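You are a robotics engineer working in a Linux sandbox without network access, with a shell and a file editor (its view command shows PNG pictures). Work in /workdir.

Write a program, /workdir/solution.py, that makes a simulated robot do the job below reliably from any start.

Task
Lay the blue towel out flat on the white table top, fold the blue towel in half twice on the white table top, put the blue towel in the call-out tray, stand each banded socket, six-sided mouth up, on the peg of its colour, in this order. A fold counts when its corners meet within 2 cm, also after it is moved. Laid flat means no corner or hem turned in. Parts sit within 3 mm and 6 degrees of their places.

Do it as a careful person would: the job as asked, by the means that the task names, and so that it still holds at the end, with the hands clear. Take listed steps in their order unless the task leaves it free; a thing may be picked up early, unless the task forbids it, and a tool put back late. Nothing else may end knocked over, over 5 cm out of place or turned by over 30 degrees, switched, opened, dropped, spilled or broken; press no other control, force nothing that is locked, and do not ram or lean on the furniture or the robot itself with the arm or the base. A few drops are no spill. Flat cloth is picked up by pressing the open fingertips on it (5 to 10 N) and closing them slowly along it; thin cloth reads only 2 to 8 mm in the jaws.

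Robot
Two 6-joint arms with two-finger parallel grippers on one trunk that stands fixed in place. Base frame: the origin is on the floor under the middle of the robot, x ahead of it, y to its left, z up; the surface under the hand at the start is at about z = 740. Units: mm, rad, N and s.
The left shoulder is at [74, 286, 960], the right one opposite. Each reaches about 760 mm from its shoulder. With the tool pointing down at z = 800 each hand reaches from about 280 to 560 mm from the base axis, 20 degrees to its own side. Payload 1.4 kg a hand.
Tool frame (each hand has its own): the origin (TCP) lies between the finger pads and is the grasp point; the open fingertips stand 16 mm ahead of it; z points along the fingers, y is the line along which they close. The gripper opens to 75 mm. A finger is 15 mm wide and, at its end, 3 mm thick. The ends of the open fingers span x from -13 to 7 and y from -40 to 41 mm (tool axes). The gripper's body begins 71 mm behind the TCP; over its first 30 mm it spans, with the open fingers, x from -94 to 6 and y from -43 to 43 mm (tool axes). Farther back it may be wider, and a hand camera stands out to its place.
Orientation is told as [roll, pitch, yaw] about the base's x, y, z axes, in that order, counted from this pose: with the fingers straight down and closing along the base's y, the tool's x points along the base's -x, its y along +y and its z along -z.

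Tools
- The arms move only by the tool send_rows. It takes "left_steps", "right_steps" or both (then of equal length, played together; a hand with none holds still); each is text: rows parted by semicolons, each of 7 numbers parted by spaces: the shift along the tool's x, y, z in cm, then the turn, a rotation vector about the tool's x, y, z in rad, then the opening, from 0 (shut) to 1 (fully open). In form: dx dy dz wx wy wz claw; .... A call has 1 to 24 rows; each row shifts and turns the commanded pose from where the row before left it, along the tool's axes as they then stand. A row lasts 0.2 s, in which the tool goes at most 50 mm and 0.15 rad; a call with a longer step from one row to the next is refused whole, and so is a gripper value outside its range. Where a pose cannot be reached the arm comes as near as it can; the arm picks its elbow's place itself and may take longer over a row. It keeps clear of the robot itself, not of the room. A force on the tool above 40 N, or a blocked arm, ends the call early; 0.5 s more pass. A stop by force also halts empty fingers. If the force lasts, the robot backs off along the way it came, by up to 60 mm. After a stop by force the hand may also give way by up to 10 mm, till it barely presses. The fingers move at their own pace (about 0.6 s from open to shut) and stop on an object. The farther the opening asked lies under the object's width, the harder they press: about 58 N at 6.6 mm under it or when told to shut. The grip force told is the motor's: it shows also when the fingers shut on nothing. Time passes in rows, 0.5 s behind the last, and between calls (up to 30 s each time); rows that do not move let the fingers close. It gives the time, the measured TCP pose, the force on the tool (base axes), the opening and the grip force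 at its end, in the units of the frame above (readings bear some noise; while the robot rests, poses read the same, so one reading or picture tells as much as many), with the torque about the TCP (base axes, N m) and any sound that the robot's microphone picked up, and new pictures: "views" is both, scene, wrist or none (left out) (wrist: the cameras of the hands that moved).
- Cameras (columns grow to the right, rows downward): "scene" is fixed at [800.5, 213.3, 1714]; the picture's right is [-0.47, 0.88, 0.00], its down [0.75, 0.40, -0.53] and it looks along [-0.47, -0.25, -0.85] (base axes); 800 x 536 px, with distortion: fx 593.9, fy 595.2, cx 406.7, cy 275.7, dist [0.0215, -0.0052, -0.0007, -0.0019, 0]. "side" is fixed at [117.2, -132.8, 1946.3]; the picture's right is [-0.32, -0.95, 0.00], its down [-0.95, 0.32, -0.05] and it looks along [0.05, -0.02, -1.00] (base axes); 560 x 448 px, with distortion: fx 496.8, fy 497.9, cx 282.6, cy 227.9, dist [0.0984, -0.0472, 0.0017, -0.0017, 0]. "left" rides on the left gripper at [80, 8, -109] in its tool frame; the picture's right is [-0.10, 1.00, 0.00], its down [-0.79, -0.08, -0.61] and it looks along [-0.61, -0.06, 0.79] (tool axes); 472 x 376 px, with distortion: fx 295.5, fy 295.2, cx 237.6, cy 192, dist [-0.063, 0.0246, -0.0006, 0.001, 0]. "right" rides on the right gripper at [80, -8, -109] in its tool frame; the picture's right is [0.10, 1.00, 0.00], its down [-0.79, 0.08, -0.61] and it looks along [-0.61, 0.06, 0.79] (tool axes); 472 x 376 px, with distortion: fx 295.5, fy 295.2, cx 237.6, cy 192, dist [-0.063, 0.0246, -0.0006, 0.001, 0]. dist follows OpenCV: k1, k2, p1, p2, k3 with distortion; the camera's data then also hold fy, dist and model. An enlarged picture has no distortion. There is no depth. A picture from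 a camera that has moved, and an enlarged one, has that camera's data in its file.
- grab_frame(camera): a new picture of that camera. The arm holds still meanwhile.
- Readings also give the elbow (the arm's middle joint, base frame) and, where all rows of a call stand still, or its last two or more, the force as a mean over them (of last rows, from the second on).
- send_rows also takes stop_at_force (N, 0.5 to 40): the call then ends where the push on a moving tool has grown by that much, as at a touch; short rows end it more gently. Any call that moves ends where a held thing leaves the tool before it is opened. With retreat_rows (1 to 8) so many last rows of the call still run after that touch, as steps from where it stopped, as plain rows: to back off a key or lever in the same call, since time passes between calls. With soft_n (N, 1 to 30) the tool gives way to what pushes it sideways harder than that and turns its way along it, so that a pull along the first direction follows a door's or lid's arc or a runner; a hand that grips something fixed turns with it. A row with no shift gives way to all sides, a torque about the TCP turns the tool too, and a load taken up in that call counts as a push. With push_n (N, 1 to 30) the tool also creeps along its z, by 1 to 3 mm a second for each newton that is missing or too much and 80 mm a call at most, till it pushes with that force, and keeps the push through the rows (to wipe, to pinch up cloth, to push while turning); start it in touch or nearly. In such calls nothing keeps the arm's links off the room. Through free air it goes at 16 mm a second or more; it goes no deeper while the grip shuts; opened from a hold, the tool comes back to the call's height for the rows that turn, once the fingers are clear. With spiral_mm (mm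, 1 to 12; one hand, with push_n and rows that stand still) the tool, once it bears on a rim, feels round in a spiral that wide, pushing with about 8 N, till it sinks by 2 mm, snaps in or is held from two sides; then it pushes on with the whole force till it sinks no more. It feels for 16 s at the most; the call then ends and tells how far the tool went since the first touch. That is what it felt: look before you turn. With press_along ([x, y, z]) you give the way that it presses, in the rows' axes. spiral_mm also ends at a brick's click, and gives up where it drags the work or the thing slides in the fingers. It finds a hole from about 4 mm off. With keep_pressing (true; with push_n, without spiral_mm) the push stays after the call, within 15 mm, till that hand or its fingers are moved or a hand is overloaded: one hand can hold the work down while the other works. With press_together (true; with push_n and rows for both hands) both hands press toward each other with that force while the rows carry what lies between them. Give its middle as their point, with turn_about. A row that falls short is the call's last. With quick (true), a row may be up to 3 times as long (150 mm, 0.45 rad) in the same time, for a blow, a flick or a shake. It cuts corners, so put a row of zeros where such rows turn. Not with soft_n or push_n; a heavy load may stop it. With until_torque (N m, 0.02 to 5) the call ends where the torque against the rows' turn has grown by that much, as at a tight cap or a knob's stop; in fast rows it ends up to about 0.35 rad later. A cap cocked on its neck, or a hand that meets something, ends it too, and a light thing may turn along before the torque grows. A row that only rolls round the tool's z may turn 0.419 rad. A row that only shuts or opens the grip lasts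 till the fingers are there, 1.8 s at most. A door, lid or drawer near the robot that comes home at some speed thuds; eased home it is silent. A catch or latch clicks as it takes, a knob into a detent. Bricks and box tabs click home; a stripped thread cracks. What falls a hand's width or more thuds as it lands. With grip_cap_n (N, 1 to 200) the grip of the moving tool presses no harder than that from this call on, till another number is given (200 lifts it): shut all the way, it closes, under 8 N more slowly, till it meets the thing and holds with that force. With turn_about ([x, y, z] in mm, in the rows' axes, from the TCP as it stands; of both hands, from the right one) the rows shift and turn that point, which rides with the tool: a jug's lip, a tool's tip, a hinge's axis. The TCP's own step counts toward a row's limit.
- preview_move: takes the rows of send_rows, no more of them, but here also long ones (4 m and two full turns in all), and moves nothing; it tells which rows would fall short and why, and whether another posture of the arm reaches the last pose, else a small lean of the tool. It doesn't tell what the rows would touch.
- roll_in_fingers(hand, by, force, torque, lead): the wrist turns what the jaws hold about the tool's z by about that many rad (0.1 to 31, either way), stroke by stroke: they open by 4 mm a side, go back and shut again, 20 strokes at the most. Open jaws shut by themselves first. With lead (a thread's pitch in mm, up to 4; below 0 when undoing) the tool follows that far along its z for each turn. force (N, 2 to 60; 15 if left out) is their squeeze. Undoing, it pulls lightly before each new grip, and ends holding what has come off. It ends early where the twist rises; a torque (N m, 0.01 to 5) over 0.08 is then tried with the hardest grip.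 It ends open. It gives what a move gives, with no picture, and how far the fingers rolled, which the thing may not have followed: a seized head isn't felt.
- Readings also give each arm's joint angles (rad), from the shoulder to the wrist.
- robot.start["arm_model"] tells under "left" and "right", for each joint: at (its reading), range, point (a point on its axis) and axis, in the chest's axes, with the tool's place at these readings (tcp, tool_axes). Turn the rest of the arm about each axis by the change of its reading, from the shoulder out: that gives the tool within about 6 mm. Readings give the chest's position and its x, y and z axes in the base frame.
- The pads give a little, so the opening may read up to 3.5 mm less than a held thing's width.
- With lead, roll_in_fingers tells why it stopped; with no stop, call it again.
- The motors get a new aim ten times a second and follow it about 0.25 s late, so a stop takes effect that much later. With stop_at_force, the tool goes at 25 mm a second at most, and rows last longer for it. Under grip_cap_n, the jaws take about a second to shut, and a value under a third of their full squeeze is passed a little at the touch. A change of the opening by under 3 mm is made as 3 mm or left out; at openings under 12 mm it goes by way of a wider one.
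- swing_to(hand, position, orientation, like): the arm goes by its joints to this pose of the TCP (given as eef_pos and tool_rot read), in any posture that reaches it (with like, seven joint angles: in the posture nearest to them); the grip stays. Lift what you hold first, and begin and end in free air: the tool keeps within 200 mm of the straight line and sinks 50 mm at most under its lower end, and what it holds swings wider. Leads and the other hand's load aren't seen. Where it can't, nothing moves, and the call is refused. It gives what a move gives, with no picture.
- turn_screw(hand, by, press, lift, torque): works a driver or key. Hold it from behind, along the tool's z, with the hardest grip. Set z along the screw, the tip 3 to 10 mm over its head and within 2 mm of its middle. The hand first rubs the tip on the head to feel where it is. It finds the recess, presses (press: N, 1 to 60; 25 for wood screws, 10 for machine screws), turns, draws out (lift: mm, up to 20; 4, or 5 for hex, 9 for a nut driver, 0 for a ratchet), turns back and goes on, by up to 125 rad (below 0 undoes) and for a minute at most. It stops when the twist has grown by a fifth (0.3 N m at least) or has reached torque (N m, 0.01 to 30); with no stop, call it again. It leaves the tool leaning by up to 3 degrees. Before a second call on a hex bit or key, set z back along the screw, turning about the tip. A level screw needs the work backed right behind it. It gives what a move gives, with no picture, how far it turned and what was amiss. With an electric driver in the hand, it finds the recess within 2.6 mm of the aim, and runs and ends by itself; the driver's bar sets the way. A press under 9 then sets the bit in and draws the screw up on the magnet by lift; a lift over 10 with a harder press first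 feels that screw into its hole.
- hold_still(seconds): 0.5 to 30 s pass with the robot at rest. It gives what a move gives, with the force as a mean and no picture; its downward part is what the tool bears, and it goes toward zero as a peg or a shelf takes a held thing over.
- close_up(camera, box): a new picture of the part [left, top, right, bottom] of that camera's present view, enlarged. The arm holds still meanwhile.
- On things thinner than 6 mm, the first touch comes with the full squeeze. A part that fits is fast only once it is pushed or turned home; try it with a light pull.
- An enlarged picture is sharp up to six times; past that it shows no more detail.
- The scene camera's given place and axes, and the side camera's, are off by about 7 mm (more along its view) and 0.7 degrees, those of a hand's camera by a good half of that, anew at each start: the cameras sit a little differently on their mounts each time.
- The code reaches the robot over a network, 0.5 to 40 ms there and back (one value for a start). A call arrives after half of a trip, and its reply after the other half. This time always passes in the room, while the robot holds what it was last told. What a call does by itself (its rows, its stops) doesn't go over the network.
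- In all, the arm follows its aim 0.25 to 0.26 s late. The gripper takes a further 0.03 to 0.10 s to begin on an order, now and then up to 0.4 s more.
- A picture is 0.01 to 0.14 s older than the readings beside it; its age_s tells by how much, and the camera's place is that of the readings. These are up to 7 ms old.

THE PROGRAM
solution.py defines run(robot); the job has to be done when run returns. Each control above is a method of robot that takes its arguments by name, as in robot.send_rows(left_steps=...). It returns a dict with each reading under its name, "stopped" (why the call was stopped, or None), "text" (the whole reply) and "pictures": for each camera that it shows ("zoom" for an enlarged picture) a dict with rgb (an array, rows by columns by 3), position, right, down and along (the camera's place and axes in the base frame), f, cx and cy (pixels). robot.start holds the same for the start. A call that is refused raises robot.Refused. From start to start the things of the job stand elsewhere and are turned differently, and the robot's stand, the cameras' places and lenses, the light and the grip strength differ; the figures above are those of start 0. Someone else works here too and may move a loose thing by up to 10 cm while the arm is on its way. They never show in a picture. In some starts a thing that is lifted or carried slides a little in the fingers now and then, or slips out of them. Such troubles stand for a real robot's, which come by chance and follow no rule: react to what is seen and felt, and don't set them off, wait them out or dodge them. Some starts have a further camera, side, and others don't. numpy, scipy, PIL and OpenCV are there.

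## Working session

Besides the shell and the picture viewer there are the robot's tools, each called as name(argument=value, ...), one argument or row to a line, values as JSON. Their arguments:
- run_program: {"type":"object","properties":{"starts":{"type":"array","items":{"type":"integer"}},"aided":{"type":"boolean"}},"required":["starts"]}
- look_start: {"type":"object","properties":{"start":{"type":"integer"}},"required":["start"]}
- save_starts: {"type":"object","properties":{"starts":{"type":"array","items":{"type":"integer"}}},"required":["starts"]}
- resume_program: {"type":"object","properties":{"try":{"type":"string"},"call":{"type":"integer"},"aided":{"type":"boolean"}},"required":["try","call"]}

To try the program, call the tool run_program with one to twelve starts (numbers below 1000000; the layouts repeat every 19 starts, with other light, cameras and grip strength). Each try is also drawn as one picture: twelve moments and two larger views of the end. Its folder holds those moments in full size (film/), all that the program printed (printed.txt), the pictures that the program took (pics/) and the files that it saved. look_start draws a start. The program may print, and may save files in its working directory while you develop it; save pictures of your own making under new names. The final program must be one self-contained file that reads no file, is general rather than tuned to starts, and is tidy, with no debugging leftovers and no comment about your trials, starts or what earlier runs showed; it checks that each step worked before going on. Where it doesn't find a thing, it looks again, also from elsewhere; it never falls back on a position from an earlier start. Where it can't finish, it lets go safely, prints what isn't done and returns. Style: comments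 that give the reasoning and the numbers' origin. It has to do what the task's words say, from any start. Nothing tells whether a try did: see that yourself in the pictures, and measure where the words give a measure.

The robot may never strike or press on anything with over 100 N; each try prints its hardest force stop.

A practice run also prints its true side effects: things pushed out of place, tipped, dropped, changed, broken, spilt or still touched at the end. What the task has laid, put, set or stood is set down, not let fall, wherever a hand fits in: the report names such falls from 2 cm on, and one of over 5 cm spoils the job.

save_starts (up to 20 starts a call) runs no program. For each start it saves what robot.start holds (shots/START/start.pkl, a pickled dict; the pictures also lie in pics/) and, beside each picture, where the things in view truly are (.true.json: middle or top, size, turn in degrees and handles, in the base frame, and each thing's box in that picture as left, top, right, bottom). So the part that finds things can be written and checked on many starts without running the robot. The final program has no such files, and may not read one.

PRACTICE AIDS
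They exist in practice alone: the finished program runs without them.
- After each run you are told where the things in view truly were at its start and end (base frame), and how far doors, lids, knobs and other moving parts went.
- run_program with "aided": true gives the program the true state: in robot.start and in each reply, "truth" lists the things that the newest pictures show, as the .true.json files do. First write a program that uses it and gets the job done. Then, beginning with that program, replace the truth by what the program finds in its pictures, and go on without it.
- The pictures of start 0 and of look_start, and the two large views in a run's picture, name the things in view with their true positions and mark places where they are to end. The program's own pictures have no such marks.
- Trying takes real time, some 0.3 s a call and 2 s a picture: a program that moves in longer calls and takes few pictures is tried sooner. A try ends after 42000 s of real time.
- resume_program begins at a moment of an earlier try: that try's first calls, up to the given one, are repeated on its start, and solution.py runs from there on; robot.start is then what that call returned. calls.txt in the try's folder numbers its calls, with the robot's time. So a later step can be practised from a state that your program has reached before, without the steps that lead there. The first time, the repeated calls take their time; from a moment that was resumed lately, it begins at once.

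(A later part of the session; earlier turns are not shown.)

run_program(
  starts=[5,3,4,12,16,17,0,2,7,9,11,14],
  aided=true,
)

```text
start 5: the program ran to its end; ended at 822 s after 460 calls; force stops 0; side effects: none; picture: runs/113_start5/film.png
truly, at the start (base frame, mm): blue towel middle [336.0, -342.0, 767.0], its own corners [[467.0, -307.0, 747.0], [353.0, -331.0, 741.0], [210.0, -360.0, 741.0], [279.0, -274.0, 741.0]], 17% lying open; white table top top [304.0, -545.0, 740.0], turned 45.0 degrees; call-out tray top [678.0, -141.0, 744.0], turned -135.0 degrees; red banded socket middle [553.0, 61.0, 755.0], turned -154.0 degrees; blue banded socket middle [471.0, -11.0, 755.0], turned -113.0 degrees; green banded socket middle [590.0, 155.0, 755.0], turned 116.0 degrees; yellow banded socket middle [518.0, 34.0, 755.0], turned -24.0 degrees; purple banded socket middle [450.0, 35.0, 755.0], turned 6.0 degrees; orange banded socket middle [547.0, 113.0, 755.0], turned 176.0 degrees; white banded socket middle [410.0, -40.0, 755.0], turned 108.0 degrees; black banded socket middle [384.0, -80.0, 755.0], turned -65.0 degrees; pink banded socket middle [602.0, 74.0, 755.0], turned -143.0 degrees; call-out tray middle [654.0, -117.0, 754.0], turned -135.0 degrees
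truly, at the end (base frame, mm): blue towel middle [702.0, -136.0, 747.0], its own corners [[686.0, -259.0, 748.0], [686.0, -259.0, 745.0], [686.0, -258.0, 750.0], [683.0, -258.0, 749.0]], 26% lying open; white table top top [304.0, -545.0, 740.0], turned 45.0 degrees; call-out tray top [678.0, -142.0, 744.0], turned -135.0 degrees; red banded socket middle [691.0, 45.0, 773.0], turned -167.0 degrees; blue banded socket middle [666.0, 21.0, 773.0], turned -117.0 degrees; green banded socket middle [641.0, -4.0, 773.0], turned 96.0 degrees; yellow banded socket middle [616.0, -29.0, 773.0], turned -18.0 degrees; purple banded socket middle [591.0, -53.0, 773.0], turned 7.0 degrees; orange banded socket middle [566.0, -78.0, 773.0], turned -158.0 degrees; white banded socket middle [540.0, -103.0, 773.0], turned 103.0 degrees; black banded socket middle [516.0, -128.0, 773.0], turned -70.0 degrees; pink banded socket middle [491.0, -153.0, 773.0], turned 176.0 degrees; folded orange t-shirt middle [-190.0, -855.0, 769.0], turned -134.0 degrees; folded orange t-shirt middle [-174.0, -864.0, 749.0], turned -136.0 degrees
towel begins at 58 t90 lane [195,-250,742] [1.0,0.0,0.0] 324.0
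RES flat   t404 #201 open 1.0 d01 297 d23 296 d03 434 d12 430 d02 526 d13 522
RES state1 t449 #223 open 0.52 d01 4 d23 5 d03 435 d12 438 d02 438 d13 435
RES state2 t490 #246 open 0.27 d01 3 d23 3 d03 3 d12 6 d02 3 d13 5
RES state3 t530 #272 open 0.26 d01 3 d23 2 d03 2 d12 5 d02 2 d13 5
RES end t818 cpu 139 wall 1901

start 3: the program ran to its end; ended at 2044 s after 861 calls; force stops 0; side effects: none; picture: runs/113_start3/film.png
truly, at the start (base frame, mm): blue towel middle [349.0, -270.0, 767.0], its own corners [[464.0, -217.0, 744.0], [346.0, -264.0, 741.0], [215.0, -301.0, 746.0], [365.0, -208.0, 744.0]], 19% lying open; white table top top [304.0, -474.0, 740.0], turned 45.0 degrees; call-out tray top [678.0, -70.0, 744.0], turned -135.0 degrees; red banded socket middle [345.0, 3.0, 755.0], turned -80.0 degrees; blue banded socket middle [443.0, -1.0, 755.0], turned 161.0 degrees; green banded socket middle [470.0, 32.0, 755.0], turned 156.0 degrees; yellow banded socket middle [523.0, 68.0, 755.0], turned 75.0 degrees; purple banded socket middle [385.0, 51.0, 755.0], turned 124.0 degrees; orange banded socket middle [580.0, 205.0, 755.0], turned -145.0 degrees; white banded socket middle [621.0, 240.0, 755.0], turned -111.0 degrees; black banded socket middle [549.0, 114.0, 755.0], turned -153.0 degrees; pink banded socket middle [533.0, 174.0, 755.0], turned -161.0 degrees
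truly, at the end (base frame, mm): blue towel middle [685.0, -72.0, 748.0], its own corners [[671.0, -190.0, 745.0], [676.0, -189.0, 748.0], [669.0, -201.0, 749.0], [673.0, -197.0, 751.0]], 26% lying open; white table top top [304.0, -474.0, 740.0], turned 45.0 degrees; call-out tray top [678.0, -70.0, 744.0], turned -135.0 degrees; red banded socket middle [690.0, 117.0, 773.0], turned -75.0 degrees; blue banded socket middle [666.0, 92.0, 773.0], turned 147.0 degrees; green banded socket middle [641.0, 67.0, 773.0], turned 152.0 degrees; yellow banded socket middle [616.0, 42.0, 773.0], turned 34.0 degrees; purple banded socket middle [591.0, 17.0, 773.0], turned 91.0 degrees; orange banded socket middle [566.0, -8.0, 773.0], turned 150.0 degrees; white banded socket middle [541.0, -33.0, 773.0], turned 169.0 degrees; black banded socket middle [516.0, -82.0, 773.0], turned 15.0 degrees; pink banded socket middle [491.0, -82.0, 773.0], turned -129.0 degrees; folded orange t-shirt middle [-190.0, -785.0, 769.0], turned -134.0 degrees; folded orange t-shirt middle [-174.0, -793.0, 749.0], turned -136.0 degrees
towel begins at 58 t86 lane [195,-180,742] [1.0,-0.1,0.0] 364.0
RES flat   t287 #149 open 1.0 d01 293 d23 290 d03 424 d12 428 d02 524 d13 508
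RES state1 t334 #171 open 0.51 d01 13 d23 5 d03 435 d12 431 d02 439 d13 427
RES state2 t371 #194 open 0.27 d01 7 d23 12 d03 12 d12 21 d02 18 d13 11
RES state3 t415 #220 open 0.26 d01 6 d23 6 d03 9 d12 14 d02 12 d13 9
RES end t2041 cpu 1010 wall 3551

start 4: the program ran to its end; ended at 1194 s after 632 calls; force stops 0; side effects: none; picture: runs/113_start4/film.png
truly, at the start (base frame, mm): blue towel middle [380.0, 97.0, 768.0], its own corners [[454.0, 202.0, 741.0], [396.0, 142.0, 741.0], [325.0, -29.0, 741.0], [334.0, 147.0, 741.0]], 18% lying open; white table top top [500.0, -170.0, 740.0], turned 90.0 degrees; call-out tray top [479.0, 380.0, 744.0], turned -90.0 degrees; red banded socket middle [276.0, 334.0, 755.0], turned 119.0 degrees; blue banded socket middle [195.0, 447.0, 755.0], turned -139.0 degrees; green banded socket middle [250.0, 545.0, 755.0], turned 67.0 degrees; yellow banded socket middle [189.0, 522.0, 755.0], turned -25.0 degrees; purple banded socket middle [280.0, 279.0, 755.0], turned -138.0 degrees; orange banded socket middle [253.0, 83.0, 755.0], turned 83.0 degrees; white banded socket middle [270.0, 443.0, 755.0], turned 101.0 degrees; black banded socket middle [212.0, 318.0, 755.0], turned -84.0 degrees; pink banded socket middle [200.0, 257.0, 755.0], turned -56.0 degrees; call-out tray middle [445.0, 380.0, 754.0], turned -90.0 degrees; guide plate middle [276.0, 725.0, 748.0], turned -90.0 degrees
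truly, at the end (base frame, mm): blue towel middle [467.0, 374.0, 748.0], its own corners [[535.0, 267.0, 750.0], [533.0, 269.0, 748.0], [531.0, 268.0, 747.0], [526.0, 270.0, 745.0]], 27% lying open; white table top top [500.0, -170.0, 740.0], turned 90.0 degrees; call-out tray top [479.0, 380.0, 744.0], turned -90.0 degrees; red banded socket middle [355.0, 521.0, 773.0], turned 163.0 degrees; blue banded socket middle [355.0, 485.0, 773.0], turned -58.0 degrees; green banded socket middle [355.0, 450.0, 773.0], turned 76.0 degrees; yellow banded socket middle [355.0, 415.0, 773.0], turned -1.0 degrees; purple banded socket middle [355.0, 380.0, 773.0], turned -75.0 degrees; orange banded socket middle [355.0, 345.0, 773.0], turned 178.0 degrees; white banded socket middle [355.0, 309.0, 773.0], turned 139.0 degrees; black banded socket middle [355.0, 274.0, 773.0], turned -17.0 degrees; pink banded socket middle [355.0, 239.0, 773.0], turned -111.0 degrees; guide plate middle [276.0, 725.0, 748.0], turned -90.0 degrees; folded orange t-shirt middle [371.0, -739.0, 769.0], turned -89.0 degrees; folded orange t-shirt middle [388.0, -734.0, 749.0], turned -91.0 degrees
towel begins at 66 t131 lane [205,0,742] [1.0,0.0,0.0] 414.0
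RES flat   t537 #272 open 0.98 d01 297 d23 290 d03 431 d12 436 d02 531 d13 517
RES state0 t604 #295 open 0.94 d01 297 d23 240 d03 432 d12 438 d02 517 d13 503
RES flat   t789 #394 open 0.99 d01 289 d23 288 d03 434 d12 426 d02 526 d13 508
RES state1 t860 #416 open 0.5 d01 21 d23 10 d03 438 d12 432 d02 439 d13 431
RES state2 t898 #439 open 0.26 d01 5 d23 7 d03 15 d12 3 d02 8 d13 10
RES state3 t942 #465 open 0.27 d01 4 d23 6 d03 12 d12 2 d02 6 d13 8
RES end t1190 cpu 205 wall 2612

start 12: the program ran to its end; ended at 700 s after 398 calls; force stops 0; side effects: none; picture: runs/113_start12/film.png
truly, at the start (base frame, mm): blue towel middle [446.0, -2.0, 765.0], its own corners [[441.0, 145.0, 741.0], [458.0, 29.0, 741.0], [435.0, -140.0, 743.0], [379.0, 11.0, 741.0]], 20% lying open; white table top top [500.0, -170.0, 740.0], turned 90.0 degrees; call-out tray top [479.0, 380.0, 744.0], turned -90.0 degrees; red banded socket middle [198.0, 245.0, 755.0], turned -116.0 degrees; blue banded socket middle [268.0, 368.0, 755.0], turned 98.0 degrees; green banded socket middle [260.0, 501.0, 755.0], turned -94.0 degrees; yellow banded socket middle [227.0, 341.0, 755.0], turned -7.0 degrees; purple banded socket middle [256.0, 294.0, 755.0], turned -161.0 degrees; orange banded socket middle [275.0, 412.0, 755.0], turned 100.0 degrees; white banded socket middle [226.0, 136.0, 755.0], turned -1.0 degrees; black banded socket middle [210.0, 528.0, 755.0], turned 87.0 degrees; pink banded socket middle [220.0, 445.0, 755.0], turned -68.0 degrees; call-out tray middle [445.0, 380.0, 754.0], turned -90.0 degrees
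truly, at the end (base frame, mm): blue towel middle [461.0, 391.0, 748.0], its own corners [[520.0, 277.0, 747.0], [514.0, 313.0, 768.0], [515.0, 281.0, 745.0], [520.0, 282.0, 745.0]], 27% lying open; white table top top [500.0, -170.0, 740.0], turned 90.0 degrees; call-out tray top [479.0, 380.0, 744.0], turned -90.0 degrees; red banded socket middle [355.0, 521.0, 773.0], turned -24.0 degrees; blue banded socket middle [355.0, 486.0, 773.0], turned 96.0 degrees; green banded socket middle [355.0, 451.0, 773.0], turned -78.0 degrees; yellow banded socket middle [355.0, 415.0, 773.0], turned 35.0 degrees; purple banded socket middle [355.0, 380.0, 773.0], turned -101.0 degrees; orange banded socket middle [355.0, 345.0, 773.0], turned 133.0 degrees; white banded socket middle [355.0, 309.0, 773.0], turned 124.0 degrees; black banded socket middle [355.0, 275.0, 773.0], turned -18.0 degrees; pink banded socket middle [355.0, 240.0, 773.0], turned -166.0 degrees; guide plate middle [276.0, 725.0, 748.0], turned -90.0 degrees; rocker arm middle [254.0, 803.0, 745.0], turned -90.0 degrees; rocker arm middle [254.0, 855.0, 745.0], turned -90.0 degrees; folded orange t-shirt middle [371.0, -739.0, 769.0], turned -89.0 degrees
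towel begins at 51 t74 lane [195,0,742] [1.0,0.0,0.0] 414.0
RES flat   t303 #158 open 0.99 d01 285 d23 287 d03 427 d12 426 d02 517 d13 509
RES state1 t364 #180 open 0.51 d01 30 d23 9 d03 431 d12 419 d02 437 d13 414
RES state2 t406 #203 open 0.27 d01 34 d23 8 d03 12 d12 31 d02 14 d13 27
RES state3 t450 #230 open 0.27 d01 42 d23 5 d03 5 d12 39 d02 7 d13 39
RES end t696 cpu 148 wall 1622

start 16: the program ran to its end; ended at 2440 s after 1393 calls; force stops 0; side effects: none; picture: runs/113_start16/film.png
truly, at the start (base frame, mm): blue towel middle [371.0, -236.0, 763.0], its own corners [[439.0, -109.0, 742.0], [396.0, -199.0, 741.0], [322.0, -364.0, 741.0], [271.0, -204.0, 741.0]], 21% lying open; white table top top [500.0, -470.0, 740.0], turned 90.0 degrees; call-out tray top [479.0, 80.0, 744.0], turned -90.0 degrees; red banded socket middle [372.0, -124.0, 755.0], turned 99.0 degrees; blue banded socket middle [275.0, -54.0, 755.0], turned 153.0 degrees; green banded socket middle [198.0, 134.0, 755.0], turned -51.0 degrees; yellow banded socket middle [234.0, 84.0, 755.0], turned 157.0 degrees; purple banded socket middle [194.0, 37.0, 755.0], turned -97.0 degrees; orange banded socket middle [192.0, 187.0, 755.0], turned -102.0 degrees; white banded socket middle [213.0, -64.0, 755.0], turned 73.0 degrees; black banded socket middle [197.0, 243.0, 755.0], turned -12.0 degrees; pink banded socket middle [276.0, 186.0, 755.0], turned -179.0 degrees; call-out tray middle [445.0, 80.0, 754.0], turned -90.0 degrees
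truly, at the end (base frame, mm): blue towel middle [487.0, 87.0, 748.0], its own corners [[568.0, -19.0, 748.0], [559.0, 7.0, 762.0], [558.0, -13.0, 745.0], [559.0, -7.0, 747.0]], 28% lying open; white table top top [500.0, -470.0, 740.0], turned 90.0 degrees; call-out tray top [479.0, 80.0, 744.0], turned -90.0 degrees; red banded socket middle [355.0, 221.0, 773.0], turned 122.0 degrees; blue banded socket middle [355.0, 186.0, 773.0], turned -169.0 degrees; green banded socket middle [355.0, 151.0, 773.0], turned -139.0 degrees; yellow banded socket middle [355.0, 115.0, 773.0], turned 122.0 degrees; purple banded socket middle [194.0, 37.0, 755.0], turned -97.0 degrees; orange banded socket middle [355.0, 45.0, 773.0], turned -66.0 degrees; white banded socket middle [355.0, 10.0, 773.0], turned 25.0 degrees; black banded socket middle [355.0, -26.0, 773.0], turned 59.0 degrees; pink banded socket middle [355.0, -61.0, 773.0], turned -163.0 degrees; spring retainer middle [225.0, 627.0, 744.0], turned -90.0 degrees; rocker arm middle [254.0, 555.0, 745.0], turned -90.0 degrees; cover nut middle [290.0, 638.0, 745.0], turned -90.0 degrees; cork gasket middle [432.0, 515.0, 749.0], turned -90.0 degrees
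towel begins at 67 t136 lane [195,-140,742] [1.0,0.0,0.0] 414.0
RES flat   t322 #157 open 1.0 d01 296 d23 286 d03 422 d12 438 d02 530 d13 508
RES state1 t366 #179 open 0.51 d01 29 d23 33 d03 423 d12 419 d02 443 d13 398
RES state2 t406 #202 open 0.28 d01 28 d23 7 d03 22 d12 21 d02 18 d13 18
RES state3 t453 #229 open 0.27 d01 24 d23 5 d03 16 d12 21 d02 16 d13 18
RES flat   t903 #488 open 0.98 d01 291 d23 291 d03 416 d12 425 d02 521 d13 500
RES state1 t948 #510 open 0.49 d01 31 d23 19 d03 426 d12 417 d02 439 d13 404
RES state2 t989 #533 open 0.27 d01 32 d23 8 d03 16 d12 29 d02 13 d13 22
RES state3 t1035 #560 open 0.28 d01 31 d23 6 d03 15 d12 26 d02 12 d13 21
RES end t2430 cpu 546 wall 4283

start 17: the program ran to its end; ended at 2507 s after 1184 calls; force stops 0; side effects: none; picture: runs/113_start17/film.png
truly, at the start (base frame, mm): blue towel middle [382.0, -293.0, 764.0], its own corners [[462.0, -197.0, 751.0], [392.0, -272.0, 741.0], [321.0, -413.0, 741.0], [302.0, -257.0, 741.0]], 20% lying open; white table top top [500.0, -470.0, 740.0], turned 90.0 degrees; call-out tray top [479.0, 80.0, 744.0], turned -90.0 degrees; red banded socket middle [253.0, 41.0, 755.0], turned -97.0 degrees; blue banded socket middle [278.0, -74.0, 755.0], turned 67.0 degrees; green banded socket middle [230.0, 132.0, 755.0], turned 171.0 degrees; yellow banded socket middle [274.0, -8.0, 755.0], turned 77.0 degrees; purple banded socket middle [225.0, -157.0, 755.0], turned 81.0 degrees; orange banded socket middle [199.0, 216.0, 755.0], turned -63.0 degrees; white banded socket middle [270.0, 86.0, 755.0], turned -98.0 degrees; black banded socket middle [190.0, 113.0, 755.0], turned -104.0 degrees; pink banded socket middle [250.0, 256.0, 755.0], turned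 -133.0 degrees; call-out tray middle [445.0, 80.0, 754.0], turned -90.0 degrees
truly, at the end (base frame, mm): blue towel middle [485.0, 83.0, 748.0], its own corners [[564.0, -8.0, 745.0], [565.0, -1.0, 746.0], [563.0, -17.0, 747.0], [566.0, -12.0, 748.0]], 26% lying open; white table top top [500.0, -470.0, 740.0], turned 90.0 degrees; call-out tray top [479.0, 80.0, 744.0], turned -90.0 degrees; red banded socket middle [355.0, 221.0, 773.0], turned -84.0 degrees; blue banded socket middle [355.0, 186.0, 773.0], turned 54.0 degrees; green banded socket middle [355.0, 150.0, 773.0], turned 118.0 degrees; yellow banded socket middle [355.0, 115.0, 773.0], turned 66.0 degrees; purple banded socket middle [355.0, 80.0, 773.0], turned 25.0 degrees; orange banded socket middle [355.0, 45.0, 773.0], turned 19.0 degrees; white banded socket middle [355.0, 10.0, 773.0], turned -87.0 degrees; black banded socket middle [358.0, -31.0, 777.0], turned 15.0 degrees; pink banded socket middle [355.0, -61.0, 773.0], turned -176.0 degrees; rocker arm middle [254.0, 555.0, 745.0], turned -90.0 degrees; rocker arm middle [254.0, 503.0, 745.0], turned -90.0 degrees; cover nut middle [290.0, 638.0, 745.0], turned -90.0 degrees; guide plate middle [276.0, 425.0, 748.0], turned -90.0 degrees
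towel begins at 79 t160 lane [195,-160,742] [1.0,0.1,0.0] 414.0
RES flat   t826 #410 open 0.99 d01 292 d23 294 d03 426 d12 430 d02 524 d13 513
RES state1 t879 #432 open 0.51 d01 9 d23 2 d03 439 d12 431 d02 440 d13 430
RES state2 t920 #455 open 0.26 d01 9 d23 11 d03 6 d12 18 d02 9 d13 10
RES state3 t967 #482 open 0.26 d01 7 d23 6 d03 5 d12 16 d02 9 d13 11
RES end t2504 cpu 860 wall 4547

start 0: the program did not end by itself; ended at 85 s after 50 calls; force stops 0; side effects: none; picture: runs/113_start0/film.png
truly, at the start (base frame, mm): blue towel middle [450.0, -269.0, 765.0], its own corners [[493.0, -145.0, 741.0], [457.0, -258.0, 741.0], [417.0, -411.0, 742.0], [390.0, -253.0, 741.0]], 21% lying open; white table top top [500.0, -470.0, 740.0], turned 90.0 degrees; call-out tray top [479.0, 80.0, 744.0], turned -90.0 degrees; red banded socket middle [203.0, -159.0, 755.0], turned -57.0 degrees; blue banded socket middle [264.0, 17.0, 755.0], turned 99.0 degrees; green banded socket middle [253.0, -31.0, 755.0], turned -4.0 degrees; yellow banded socket middle [247.0, -96.0, 755.0], turned -84.0 degrees; purple banded socket middle [213.0, 262.0, 755.0], turned 42.0 degrees; orange banded socket middle [261.0, 158.0, 755.0], turned -83.0 degrees; white banded socket middle [242.0, 60.0, 755.0], turned -63.0 degrees; black banded socket middle [262.0, 109.0, 755.0], turned 71.0 degrees; pink banded socket middle [190.0, 132.0, 755.0], turned -86.0 degrees; call-out tray middle [445.0, 80.0, 754.0], turned -90.0 degrees; guide plate middle [276.0, 425.0, 748.0], turned -90.0 degrees
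truly, at the end (base frame, mm): blue towel middle [450.0, -269.0, 765.0], its own corners [[493.0, -145.0, 741.0], [457.0, -258.0, 741.0], [417.0, -411.0, 742.0], [390.0, -253.0, 741.0]], 21% lying open; white table top top [500.0, -470.0, 740.0], turned 90.0 degrees; call-out tray top [479.0, 80.0, 744.0], turned -90.0 degrees; red banded socket middle [203.0, -159.0, 755.0], turned -57.0 degrees; blue banded socket middle [264.0, 17.0, 755.0], turned 99.0 degrees; green banded socket middle [253.0, -31.0, 755.0], turned -4.0 degrees; yellow banded socket middle [247.0, -96.0, 755.0], turned -84.0 degrees; purple banded socket middle [213.0, 262.0, 755.0], turned 42.0 degrees; orange banded socket middle [261.0, 158.0, 755.0], turned -83.0 degrees; white banded socket middle [242.0, 60.0, 755.0], turned -63.0 degrees; black banded socket middle [262.0, 109.0, 755.0], turned 71.0 degrees; pink banded socket middle [190.0, 132.0, 755.0], turned -86.0 degrees; spring retainer middle [225.0, 627.0, 744.0], turned -90.0 degrees; rocker arm middle [254.0, 555.0, 745.0], turned -90.0 degrees; rocker arm middle [254.0, 503.0, 745.0], turned -90.0 degrees; cover nut middle [290.0, 638.0, 745.0], turned -90.0 degrees

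start 2: the program ran to its end; ended at 979 s after 554 calls; force stops 0; side effects: none; picture: runs/113_start2/film.png
truly, at the start (base frame, mm): blue towel middle [380.0, 92.0, 767.0], its own corners [[462.0, 195.0, 753.0], [400.0, 82.0, 741.0], [299.0, -4.0, 742.0], [324.0, 102.0, 741.0]], 16% lying open; white table top top [500.0, -170.0, 740.0], turned 90.0 degrees; call-out tray top [479.0, 380.0, 744.0], turned -90.0 degrees; red banded socket middle [196.0, 151.0, 755.0], turned 7.0 degrees; blue banded socket middle [246.0, 448.0, 755.0], turned 126.0 degrees; green banded socket middle [198.0, 424.0, 755.0], turned -66.0 degrees; yellow banded socket middle [247.0, 384.0, 755.0], turned -179.0 degrees; purple banded socket middle [266.0, 524.0, 755.0], turned -11.0 degrees; orange banded socket middle [204.0, 477.0, 755.0], turned -163.0 degrees; white banded socket middle [264.0, 282.0, 755.0], turned -129.0 degrees; black banded socket middle [192.0, 309.0, 755.0], turned 75.0 degrees; pink banded socket middle [246.0, 113.0, 755.0], turned -145.0 degrees; call-out tray middle [445.0, 380.0, 754.0], turned -90.0 degrees
truly, at the end (base frame, mm): blue towel middle [473.0, 381.0, 749.0], its own corners [[531.0, 271.0, 745.0], [535.0, 273.0, 751.0], [531.0, 268.0, 755.0], [535.0, 298.0, 764.0]], 26% lying open; white table top top [500.0, -170.0, 740.0], turned 90.0 degrees; call-out tray top [479.0, 380.0, 744.0], turned -90.0 degrees; red banded socket middle [355.0, 521.0, 773.0], turned 125.0 degrees; blue banded socket middle [355.0, 486.0, 773.0], turned 112.0 degrees; green banded socket middle [354.0, 451.0, 773.0], turned -13.0 degrees; yellow banded socket middle [355.0, 415.0, 773.0], turned 169.0 degrees; purple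 banded socket middle [355.0, 380.0, 773.0], turned 0.0 degrees; orange banded socket middle [355.0, 345.0, 773.0], turned -148.0 degrees; white banded socket middle [355.0, 310.0, 773.0], turned -56.0 degrees; black banded socket middle [355.0, 274.0, 773.0], turned 142.0 degrees; pink banded socket middle [355.0, 239.0, 773.0], turned -155.0 degrees; folded orange t-shirt middle [371.0, -739.0, 769.0], turned -89.0 degrees; folded orange t-shirt middle [388.0, -734.0, 749.0], turned -91.0 degrees; call-out tray middle [445.0, 380.0, 754.0], turned -90.0 degrees
towel begins at 66 t128 lane [195,0,742] [1.0,0.0,0.0] 414.0
RES flat   t446 #235 open 1.0 d01 293 d23 290 d03 432 d12 423 d02 521 d13 514
RES state1 t516 #257 open 0.51 d01 15 d23 9 d03 437 d12 428 d02 435 d13 430
RES state2 t558 #280 open 0.27 d01 8 d23 18 d03 25 d12 12 d02 14 d13 18
RES state3 t602 #306 open 0.26 d01 7 d23 32 d03 33 d12 8 d02 10 d13 28
RES end t976 cpu 254 wall 2265

start 7: the program ran to its end; ended at 856 s after 475 calls; force stops 0; side effects: none; picture: runs/113_start7/film.png
truly, at the start (base frame, mm): blue towel middle [397.0, -260.0, 768.0], its own corners [[517.0, -193.0, 741.0], [432.0, -250.0, 741.0], [251.0, -316.0, 741.0], [350.0, -186.0, 741.0]], 20% lying open; white table top top [304.0, -474.0, 740.0], turned 45.0 degrees; call-out tray top [678.0, -70.0, 744.0], turned -135.0 degrees; red banded socket middle [430.0, 8.0, 755.0], turned -157.0 degrees; blue banded socket middle [424.0, -40.0, 755.0], turned -175.0 degrees; green banded socket middle [297.0, -60.0, 755.0], turned 97.0 degrees; yellow banded socket middle [515.0, 65.0, 755.0], turned 95.0 degrees; purple banded socket middle [566.0, 163.0, 755.0], turned -68.0 degrees; orange banded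 socket middle [576.0, 218.0, 755.0], turned 37.0 degrees; white banded socket middle [487.0, 116.0, 755.0], turned -174.0 degrees; black banded socket middle [262.0, -85.0, 755.0], turned -33.0 degrees; pink banded socket middle [656.0, 210.0, 755.0], turned -67.0 degrees
truly, at the end (base frame, mm): blue towel middle [702.0, -46.0, 748.0], its own corners [[659.0, -160.0, 746.0], [661.0, -157.0, 745.0], [660.0, -166.0, 750.0], [660.0, -162.0, 748.0]], 26% lying open; white table top top [304.0, -474.0, 740.0], turned 45.0 degrees; call-out tray top [678.0, -70.0, 744.0], turned -135.0 degrees; red banded socket middle [691.0, 117.0, 773.0], turned -163.0 degrees; blue banded socket middle [666.0, 92.0, 773.0], turned 158.0 degrees; green banded socket middle [641.0, 67.0, 773.0], turned 107.0 degrees; yellow banded socket middle [616.0, 43.0, 773.0], turned 56.0 degrees; purple banded socket middle [591.0, 18.0, 773.0], turned -123.0 degrees; orange banded socket middle [566.0, -7.0, 773.0], turned -27.0 degrees; white banded socket middle [541.0, -32.0, 773.0], turned -172.0 degrees; black banded socket middle [516.0, -57.0, 773.0], turned -63.0 degrees; pink banded socket middle [491.0, -82.0, 773.0], turned -39.0 degrees; folded orange t-shirt middle [-190.0, -785.0, 769.0], turned -134.0 degrees; folded orange t-shirt middle [-174.0, -793.0, 749.0], turned -136.0 degrees
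towel begins at 58 t87 lane [195,-170,742] [1.0,-0.1,0.0] 359.0
RES flat   t411 #201 open 1.0 d01 294 d23 290 d03 424 d12 436 d02 527 d13 512
RES state1 t470 #223 open 0.51 d01 6 d23 20 d03 430 d12 437 d02 442 d13 425
RES state2 t505 #246 open 0.27 d01 6 d23 6 d03 2 d12 13 d02 7 d13 7
RES state3 t548 #272 open 0.26 d01 3 d23 4 d03 3 d12 10 d02 7 d13 6
RES end t852 cpu 158 wall 1940

start 9: the program ran to its end; ended at 1398 s after 779 calls; force stops 0; side effects: none; picture: runs/113_start9/film.png
truly, at the start (base frame, mm): blue towel middle [375.0, -292.0, 770.0], its own corners [[497.0, -221.0, 746.0], [415.0, -276.0, 741.0], [281.0, -332.0, 741.0], [333.0, -221.0, 741.0]], 18% lying open; white table top top [304.0, -474.0, 740.0], turned 45.0 degrees; call-out tray top [678.0, -70.0, 744.0], turned -135.0 degrees; red banded socket middle [432.0, 4.0, 755.0], turned 54.0 degrees; blue banded socket middle [461.0, 91.0, 755.0], turned 104.0 degrees; green banded socket middle [539.0, 146.0, 755.0], turned 156.0 degrees; yellow banded socket middle [312.0, -94.0, 755.0], turned 121.0 degrees; purple banded socket middle [425.0, 56.0, 755.0], turned -127.0 degrees; orange banded socket middle [572.0, 200.0, 755.0], turned -135.0 degrees; white banded socket middle [496.0, 60.0, 755.0], turned -154.0 degrees; black banded socket middle [359.0, -9.0, 755.0], turned 46.0 degrees; pink banded socket middle [478.0, 146.0, 755.0], turned -133.0 degrees
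truly, at the end (base frame, mm): blue towel middle [705.0, -47.0, 748.0], its own corners [[667.0, -165.0, 746.0], [666.0, -161.0, 745.0], [670.0, -167.0, 753.0], [668.0, -164.0, 748.0]], 26% lying open; white table top top [304.0, -474.0, 740.0], turned 45.0 degrees; call-out tray top [678.0, -70.0, 744.0], turned -135.0 degrees; red banded socket middle [691.0, 117.0, 773.0], turned 51.0 degrees; blue banded socket middle [666.0, 93.0, 773.0], turned 78.0 degrees; green banded socket middle [641.0, 68.0, 773.0], turned 117.0 degrees; yellow banded socket middle [616.0, 42.0, 773.0], turned 111.0 degrees; purple banded socket middle [591.0, 18.0, 773.0], turned -164.0 degrees; orange banded socket middle [566.0, -7.0, 773.0], turned 162.0 degrees; white banded socket middle [541.0, -32.0, 773.0], turned 165.0 degrees; black banded socket middle [516.0, -57.0, 773.0], turned 38.0 degrees; pink banded socket middle [492.0, -82.0, 773.0], turned -153.0 degrees; folded orange t-shirt middle [-190.0, -785.0, 769.0], turned -134.0 degrees; folded orange t-shirt middle [-174.0, -793.0, 749.0], turned -136.0 degrees
towel begins at 58 t86 lane [195,-180,742] [1.0,-0.1,0.0] 359.0
RES flat   t458 #243 open 1.0 d01 293 d23 292 d03 438 d12 423 d02 524 d13 517
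RES state1 t505 #265 open 0.52 d01 14 d23 4 d03 439 d12 430 d02 442 d13 428
RES state1 t524 #277 open 0.52 d01 14 d23 4 d03 439 d12 430 d02 442 d13 428
RES state1 t543 #289 open 0.52 d01 14 d23 4 d03 439 d12 430 d02 442 d13 428
RES state1 t562 #301 open 0.52 d01 14 d23 4 d03 439 d12 430 d02 442 d13 428
RES flat   t972 #512 open 1.0 d01 293 d23 289 d03 428 d12 435 d02 529 d13 513
RES state1 t1018 #534 open 0.52 d01 5 d23 15 d03 430 d12 438 d02 440 d13 429
RES state2 t1055 #557 open 0.27 d01 5 d23 9 d03 6 d12 13 d02 9 d13 8
RES state3 t1100 #583 open 0.26 d01 4 d23 6 d03 2 d12 11 d02 8 d13 5
RES end t1394 cpu 195 wall 3131

start 11: the program ran to its end; ended at 1973 s after 1023 calls; force stops 0; side effects: none; picture: runs/113_start11/film.png
truly, at the start (base frame, mm): blue towel middle [380.0, 81.0, 762.0], its own corners [[442.0, 212.0, 750.0], [391.0, 98.0, 741.0], [326.0, -54.0, 742.0], [319.0, 144.0, 741.0]], 26% lying open; white table top top [500.0, -170.0, 740.0], turned 90.0 degrees; call-out tray top [479.0, 380.0, 744.0], turned -90.0 degrees; red banded socket middle [186.0, 226.0, 755.0], turned 98.0 degrees; blue banded socket middle [188.0, 301.0, 755.0], turned -37.0 degrees; green banded socket middle [267.0, 415.0, 755.0], turned -116.0 degrees; yellow banded socket middle [253.0, 507.0, 755.0], turned -16.0 degrees; purple banded socket middle [233.0, 207.0, 755.0], turned -58.0 degrees; orange banded socket middle [184.0, 567.0, 755.0], turned -99.0 degrees; white banded socket middle [208.0, 497.0, 755.0], turned -42.0 degrees; black banded socket middle [271.0, 333.0, 755.0], turned -57.0 degrees; pink banded socket middle [261.0, 458.0, 755.0], turned -102.0 degrees; call-out tray middle [445.0, 380.0, 754.0], turned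 -90.0 degrees
truly, at the end (base frame, mm): blue towel middle [469.0, 380.0, 748.0], its own corners [[531.0, 267.0, 752.0], [539.0, 300.0, 750.0], [534.0, 272.0, 745.0], [539.0, 277.0, 745.0]], 27% lying open; white table top top [500.0, -170.0, 740.0], turned 90.0 degrees; call-out tray top [478.0, 381.0, 744.0], turned -89.0 degrees; red banded socket middle [186.0, 226.0, 755.0], turned 98.0 degrees; blue banded socket middle [188.0, 301.0, 755.0], turned -37.0 degrees; green banded socket middle [353.0, 450.0, 773.0], turned -117.0 degrees; yellow banded socket middle [353.0, 415.0, 773.0], turned -7.0 degrees; purple banded socket middle [354.0, 380.0, 773.0], turned 28.0 degrees; orange banded socket middle [354.0, 345.0, 773.0], turned -103.0 degrees; white banded socket middle [354.0, 310.0, 773.0], turned 19.0 degrees; black banded socket middle [355.0, 274.0, 773.0], turned 7.0 degrees; pink banded socket middle [355.0, 239.0, 773.0], turned 127.0 degrees; guide plate middle [276.0, 725.0, 748.0], turned -90.0 degrees; folded orange t-shirt middle [371.0, -739.0, 769.0], turned -89.0 degrees; folded orange t-shirt middle [388.0, -734.0, 749.0], turned -91.0 degrees; call-out tray middle [444.0, 380.0, 754.0], turned -89.0 degrees
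towel begins at 51 t75 lane [195,0,742] [1.0,0.0,0.0] 414.0
RES flat   t311 #145 open 1.0 d01 292 d23 296 d03 425 d12 437 d02 525 d13 518
RES state1 t374 #167 open 0.51 d01 5 d23 13 d03 430 d12 437 d02 440 d13 428
RES state2 t416 #190 open 0.27 d01 15 d23 12 d03 16 d12 16 d02 13 d13 6
RES state3 t464 #216 open 0.26 d01 34 d23 7 d03 15 d12 29 d02 9 d13 24
RES end t1969 cpu 748 wall 3304

start 14: the program ran to its end; ended at 2418 s after 1236 calls; force stops 0; side effects: none; picture: runs/113_start14/film.png
truly, at the start (base frame, mm): blue towel middle [379.0, 70.0, 763.0], its own corners [[417.0, 207.0, 741.0], [406.0, 109.0, 741.0], [339.0, -52.0, 744.0], [296.0, 69.0, 741.0]], 22% lying open; white table top top [500.0, -170.0, 740.0], turned 90.0 degrees; call-out tray top [479.0, 380.0, 744.0], turned -90.0 degrees; red banded socket middle [282.0, 381.0, 755.0], turned -83.0 degrees; blue banded socket middle [236.0, 185.0, 755.0], turned 115.0 degrees; green banded socket middle [286.0, 451.0, 755.0], turned 117.0 degrees; yellow banded socket middle [260.0, 523.0, 755.0], turned -179.0 degrees; purple banded socket middle [221.0, 355.0, 755.0], turned 144.0 degrees; orange banded socket middle [205.0, 489.0, 755.0], turned 65.0 degrees; white banded socket middle [279.0, 252.0, 755.0], turned 84.0 degrees; black banded socket middle [271.0, 333.0, 755.0], turned -120.0 degrees; pink banded socket middle [202.0, 409.0, 755.0], turned -42.0 degrees; call-out tray middle [445.0, 380.0, 754.0], turned -90.0 degrees
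truly, at the end (base frame, mm): blue towel middle [334.0, -182.0, 741.0], its own corners [[485.0, -386.0, 743.0], [201.0, -405.0, 741.0], [179.0, 33.0, 742.0], [469.0, 38.0, 741.0]], 99% lying open; white table top top [500.0, -170.0, 740.0], turned 90.0 degrees; call-out tray top [479.0, 380.0, 744.0], turned -90.0 degrees; red banded socket middle [282.0, 381.0, 755.0], turned -83.0 degrees; blue banded socket middle [236.0, 185.0, 755.0], turned 115.0 degrees; green banded socket middle [286.0, 451.0, 755.0], turned 117.0 degrees; yellow banded socket middle [260.0, 523.0, 755.0], turned -179.0 degrees; purple banded socket middle [221.0, 355.0, 755.0], turned 144.0 degrees; orange banded socket middle [205.0, 489.0, 755.0], turned 65.0 degrees; white banded socket middle [279.0, 252.0, 755.0], turned 84.0 degrees; black banded socket middle [271.0, 333.0, 755.0], turned -120.0 degrees; pink banded socket middle [202.0, 409.0, 755.0], turned -42.0 degrees; guide plate middle [276.0, 725.0, 748.0], turned -90.0 degrees; rocker arm middle [254.0, 803.0, 745.0], turned -90.0 degrees; rocker arm middle [254.0, 855.0, 745.0], turned -90.0 degrees; folded orange t-shirt middle [371.0, -739.0, 769.0], turned -89.0 degrees
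towel begins at 51 t74 lane [195,0,742] [1.0,0.0,0.0] 414.0
RES end t2418 cpu 157 wall 5477
```

```bash
cd /workdir/runs/113_start0; ls | grep -v "^v[0-9]" | tr '\n' ' '; tail -5 printed.txt | cut -c1-300; tail -12 log.txt | cut -c1-200; tail -3 calls.txt | cut -c1-150
```

```text
calls.txt film film.png log.txt pics printed.txt solution.py views.pkl   #17 t30 r7 l [301,215,877] F[-3,-2,0] o75.0 g0 
  #20 t38 r24 l [53,561,947] F[0,-3,-2] o75.0 g0 
  #21 t43 r23 r [321,59,891] F[1,2,0] o75.0 g0 
  #24 t48 r8 r [345,21,908] F[3,4,1] o75.0 g0 
  #27 t52 r6 r [269,-41,883] F[2,2,0] o75.0 g0 
  #30 t57 r8 r [288,-14,889] F[0,0,0] o75.0 g0 
  #33 t62 r7 r [300,87,883] F[-4,-7,-2] o75.0 g0 
  #36 t67 r8 r [295,20,931] F[-1,-1,-1] o75.0 g0 
  #39 t72 r5 r [355,-31,928] F[-6,-3,-2] o75.0 g0 
  #42 t82 r24 r [55,-560,952] F[1,4,-2] o75.0 g0 
tray scene 0.90 0.72 [0.2,-0.1,0.3] 0.001
tray side 0.74 0.69 [0.2,-0.1,0.6] -0.002
48 85.1 s close_up
49 85.3 s close_up
50 85.4 s close_up
```

```bash
cd /workdir; cat src/74_handle.py
```

```text
# ----------------------------------------------------------------------------------------------
# Handling the sockets
# ----------------------------------------------------------------------------------------------

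class Sockets(SocketMap):
    """`held` is a gripped socket's middle and mouth in the tool's axes, counted from the fingers' end."""

    def __init__(self, shop):
        super().__init__(shop)
        self.held, self.width = None, 0.0

    def hover(self, hand, k, yaw, lean, **how):
        """Opens the hand over a socket and inspects it."""
        rig = self.rig
        self.use(hand)
        tip, R, _ = self.grip(k, self.places[k], self.mouths[k], yaw, lean)
        pose = rig.within_reach(hand, self.over(tip, R), R, 0.03)
        rig.jaws[hand] = FULL_OPENING
        rig.move({hand: rig.way_to(hand, *pose, CARRY_Z + 25)}, speed=240, rest=1)
        if not rig.reached(hand, pose[0]):
            self.blocked.append((hand, tip, yaw))
            return False
        return self.inspect(hand, k, **how)

    def examine(self, k):
        """Looks along a lying socket, so as to see into one of its ends."""
        centre, mouth, obstacles = self.places[k], self.mouths[k], self.obstacles(k)
        choices = [(cost + 3 * abs(lean - 0.3), hand, yaw, lean) for hand in HANDS for lean in LEANS[5:] for quarter in (0, 2)
                   for cost, yaw in [self.best_grip(hand, k, centre + 15 * UP, mouth, lean, 10, obstacles, quarter)] if cost < np.inf]
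        return not choices or self.hover(min(choices)[1], k, *min(choices)[2:], doubt=0.0)

    def holds(self):
        rig = self.rig
        return rig.jaws[self.hand] == 0 and abs(rig.opening(self.hand) + 1.2 - self.width) < 4  # the pads give by about 1.2 mm

    def held_pose(self):
        tip, R = self.rig.pose(self.hand)
        return tip + R @ self.held[0], R @ self.held[1]

    def move(self, k, allowed):
        """Makes one move with a socket. Tells whether that went as planned; None if there is no move to make."""
        if not upright(self.mouths[k]) and not self.examine(k):
            return False
        for _ in range(3):  # what the hand's camera shows may call for another grip
            plan, centre, mouth = self.plan(k, allowed), self.places[k], self.mouths[k]
            log('PLAN', COLOURS[k], plan and (plan[0][0], fmt(plan[0][1:], 2), fmt(plan[1][0]), fmt(plan[1][1:], 2)))
            if plan is None:
                self.doubts.append((k, centre))
                return None
            (hand, yaw, lean), (goal, last_yaw, last_lean) = plan
            if not self.hover(hand, k, yaw, lean):
                return False
            if dist(self.places[k], centre) < 8 and self.mouths[k] @ mouth > 0.95:
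                break
        else:
            return False
        if not upright(mouth):
            yaw += wrap(heading(self.mouths[k]) - heading(mouth))
        if not self.take(k, yaw, lean):
            return False
        if dist(goal, self.peg(k)) < 1:
            return self.put_on_peg(k, aim(last_yaw, last_lean))
        return self.set_down(k, goal, aim(last_yaw, last_lean))

    def roomy_opening(self, k, tip, R, spares):
        obstacles = self.obstacles(k)
        return self.width + max(spares, key=lambda spare: min(self.finger_gap(tip, R, self.width + spare, obstacles), 4) + spare / 7)

    def take(self, k, yaw, lean):
        rig, hand, centre, mouth = self.rig, self.hand, self.places[k], self.mouths[k]
        tip, R, self.width = self.grip(k, centre, mouth, yaw, lean)
        rig.jaws[hand] = self.roomy_opening(k, tip, R, (24, 19, 14, 10, 8))
        above = [rig.within_reach(hand, at_height(tip, self.over(tip, R)[2] - 5), R, 0.0), (tip + 28 * UP, R)]
        if not (rig.move({hand: above}, speed=100, rest=1) or rig.go(hand, tip, R, speed=SLOW)) \
                and np.linalg.norm(rig.tip(hand) - tip) < 7:
            rig.set_jaws(hand, [0] * 3)
            tip, R = rig.pose(hand)
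            self.held = (centre - tip) @ R * [1, 0, 1], gripped(mouth, R)
            self.width = 2 * (HALF_LENGTH if self.held[1][1] else RADII[k])
            if self.holds():
                del self.places[k]
                return True
        self.release(k)
        return False

    def release(self, k):
        rig, hand = self.rig, self.hand
        tip, R = rig.pose(hand)
        opening = max(self.roomy_opening(k, tip, R, (20, 14, 10, 6)), rig.jaws[hand])
        rig.set_jaws(hand, [self.width + 2, opening, opening] if self.holds() else [opening] * 2)
        rig.move({hand: [(at_height(tip, self.over(tip, R)[2] - 5), R), rig.within_reach(hand, self.over(tip, R), R, 0.03)]}, speed=100, rest=1)

    def carry(self, k, over, R):
        """Carries the socket to over a place. If it slips out, a survey will tell where it went."""
        rig, hand = self.rig, self.hand
        tip = at_height(over, CARRY_Z + HALF_LENGTH) - R @ self.held[0]
        for _ in range(3):
            stopped = rig.move({hand: rig.way_to(hand, tip, R, tip[2])}, speed=120, rest=1)
            if not (stopped and self.holds()):
                break
        if not self.holds():
            log('SLIP', COLOURS[k], fmt(rig.tip(hand)))
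            self.release(k)
        elif not rig.reached(hand, tip):
            self.blocked.append((hand, tip, yaw_of(R)))
        return self.holds()

    def press_down(self, force, rows, **options):
        self.rig.set_jaws(self.hand, [0] * rows, push_n=force, press_along=(self.rig.axes(self.hand).T @ -UP).tolist(), **options)

    def see_held(self, k, sights, shift=np.zeros(3)):
        """Updates the socket's pose in the fingers, where it may have slid down. The sights show the hand less `shift`."""
        (centre, axis), (tip, R) = self.held_pose(), self.rig.pose(self.hand)
        spread = np.diag([2.5, 1.0, 2.5]) @ R.T
        fits = [sights[0].refine(k, centre - shift - slid * UP, axis, spread, 0.03, helpers=sights[1:]) for slid in (0, 7)]
        score, seen, axis = fits[1] if fits[1][0] > fits[0][0] + 0.03 else fits[0]
        log('held %.2f' % score, len(sights), fmt(seen + shift - centre, 1), fmt(axis, 2))
        if score > 0.7 * FAIR_FIT:
            self.held = (seen + shift - tip) @ R, axis @ R
        return score > 0.7 * FAIR_FIT

    def set_down(self, k, goal, R):
        rig, hand = self.rig, self.hand
        if not self.carry(k, goal, R):
            return False
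        centre = self.held_pose()[0]
        self.see_held(k, [Sight(rig.look_at(hand, centre + 36 * BOX), centre)])
        axis = R @ self.held[1]
        rig.go(hand, at_height(goal, TABLE_Z + resting_height(k, axis) + 7) - R @ self.held[0], R, speed=SLOW)
        self.press_down(2.0, 7)
        self.release(k)
        self.mouths[k] = UP * np.sign(axis[2]) if abs(axis[2]) > 0.8 else unit(at_height(axis, 0))
        self.places[k] = at_height(goal, TABLE_Z + resting_height(k, self.mouths[k]))
        return self.inspect(hand, k)

    def line_up(self, k):
        """Where the fingers' end will be with the socket home, or None if socket or peg are not as they should be.

        Pictures that show both leave the arm's errors out. A leaning hand's camera sees them from the
        side and cannot tell the depth well, but then it leaves the fixed cameras a free view.
        """
        rig, hand, rail, peg = self.rig, self.hand, self.shop.rail, self.shop.rail.place(PEGS[k])
        centre, arm = self.held_pose()[0], rig.body(hand, *rig.pose(hand))
        scene = np.vstack([centre + 34 * BOX, peg + BOX * [25, 55, 0] @ rail.R.T])
        sights = [Sight(rig.look_at(hand, scene), centre)]
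        shift = sights[0].agree_with(rail, peg, 60)
        if shift is None:
            return None
        for name in rig.fixed:
            if np.linalg.norm(np.cross(arm - centre, unit(rig.fixed[name].p - centre)), axis=1).min() > 35:
                sight = Sight(rig.look_at(name, scene), centre)
                sights += [sight] * (sight.agree_with(rail, peg, 90) is not None)
        seen = self.see_held(k, sights, shift)
        centre, axis = self.held_pose()
        check_held(k, peg + shift - (centre - HALF_LENGTH * axis))
        return rig.tip(hand) + peg + shift - (centre - HALF_LENGTH * axis) if seen and axis[2] > 0.99 else None

    def put_on_peg(self, k, R):
        """Pushes the socket home. Caught on its peg's top it stands some 10 mm higher, and would topple if let go."""
        rig, hand = self.rig, self.hand
        for force in (5.0, 9.0, 14.0):
            if not self.carry(k, self.peg(k), R):
                return False
            home = self.line_up(k)
            if home is None:
                break
            for _ in range(4):  # each step makes good what the last one fell short of
                rig.go(hand, home + (PEG_HEIGHT + 7) * UP, speed=SLOW, rest=1)
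                if dist(rig.tip(hand), home) < 1.2:
                    break
            rig.go(hand, home + (PEG_HEIGHT + 2) * UP, speed=SLOW)
            log('  over', fmt(rig.tip(hand) - home, 1), _)
            for options in ({}, {'spiral_mm': 4})[:1 + (force > 5)]:
                self.press_down(force, 4 if options else 10, **options)
                log('pressed', fmt(rig.tip(hand) - home, 1), options); check_one(k, self.peg(k))
                if self.holds() and rig.tip(hand)[2] < home[2] + 6:
                    self.release(k)
                    self.places[k], self.mouths[k] = self.peg(k), UP
                    self.seated.add(k)
                    if not self.on_pegs(hand, [k]):
                        self.check_pegs()
                    return k in self.seated
        if self.holds():
            self.shop.follow_tray()
            for spot in self.free_spots(k, self.peg(k)):
                cost, yaw = self.best_grip(hand, k, spot + HALF_LENGTH * UP, UP, np.arcsin(R[:, 2] @ toward(yaw_of(R))), 8, self.obstacles(k))
                if cost < 8:
                    self.set_down(k, spot, rot([0, 0, yaw - yaw_of(R)]) @ R)
                    return False
            raise GiveUp('there is no place to set the %s socket down' % COLOURS[k])
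        self.release(k)
        return False

    def work_on(self, k, done, allowed=None):
        for _ in range(6):
            if k not in self.places or done() or self.shop.out_of_time():
                return
            outcome = self.move(k, allowed)
            if outcome is None:
                return
            if not outcome:
                self.failures[k] += 1
                self.survey([k])

    def clear(self, in_the_way):
        """Moves aside the sockets whose places pass a test, which takes a place and a margin."""
        for k in list(self.places):
            self.work_on(k, lambda: not in_the_way(self.places[k], 0), lambda spot: not in_the_way(spot, 15))

    def stand_all(self):
        """Returns the colours that are not done.

        What has fallen into the tray goes first, as it may block a peg. The rest go from the pink
        end on, as the wide sockets leave the fingers least room.
        """
        for _ in range(6):
            waiting = [k for k in range(8, -1, -1) if k not in self.seated]
            if not waiting or self.shop.out_of_time():
                break
            self.survey(waiting)
            for k in sorted(waiting, key=lambda k: k in self.places and self.shop.rail.tray_gap(self.places[k]) > 0):
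                self.work_on(k, lambda: k in self.seated)
            self.check_pegs()
        return [COLOURS[k] for k in range(9) if k not in self.seated]
```

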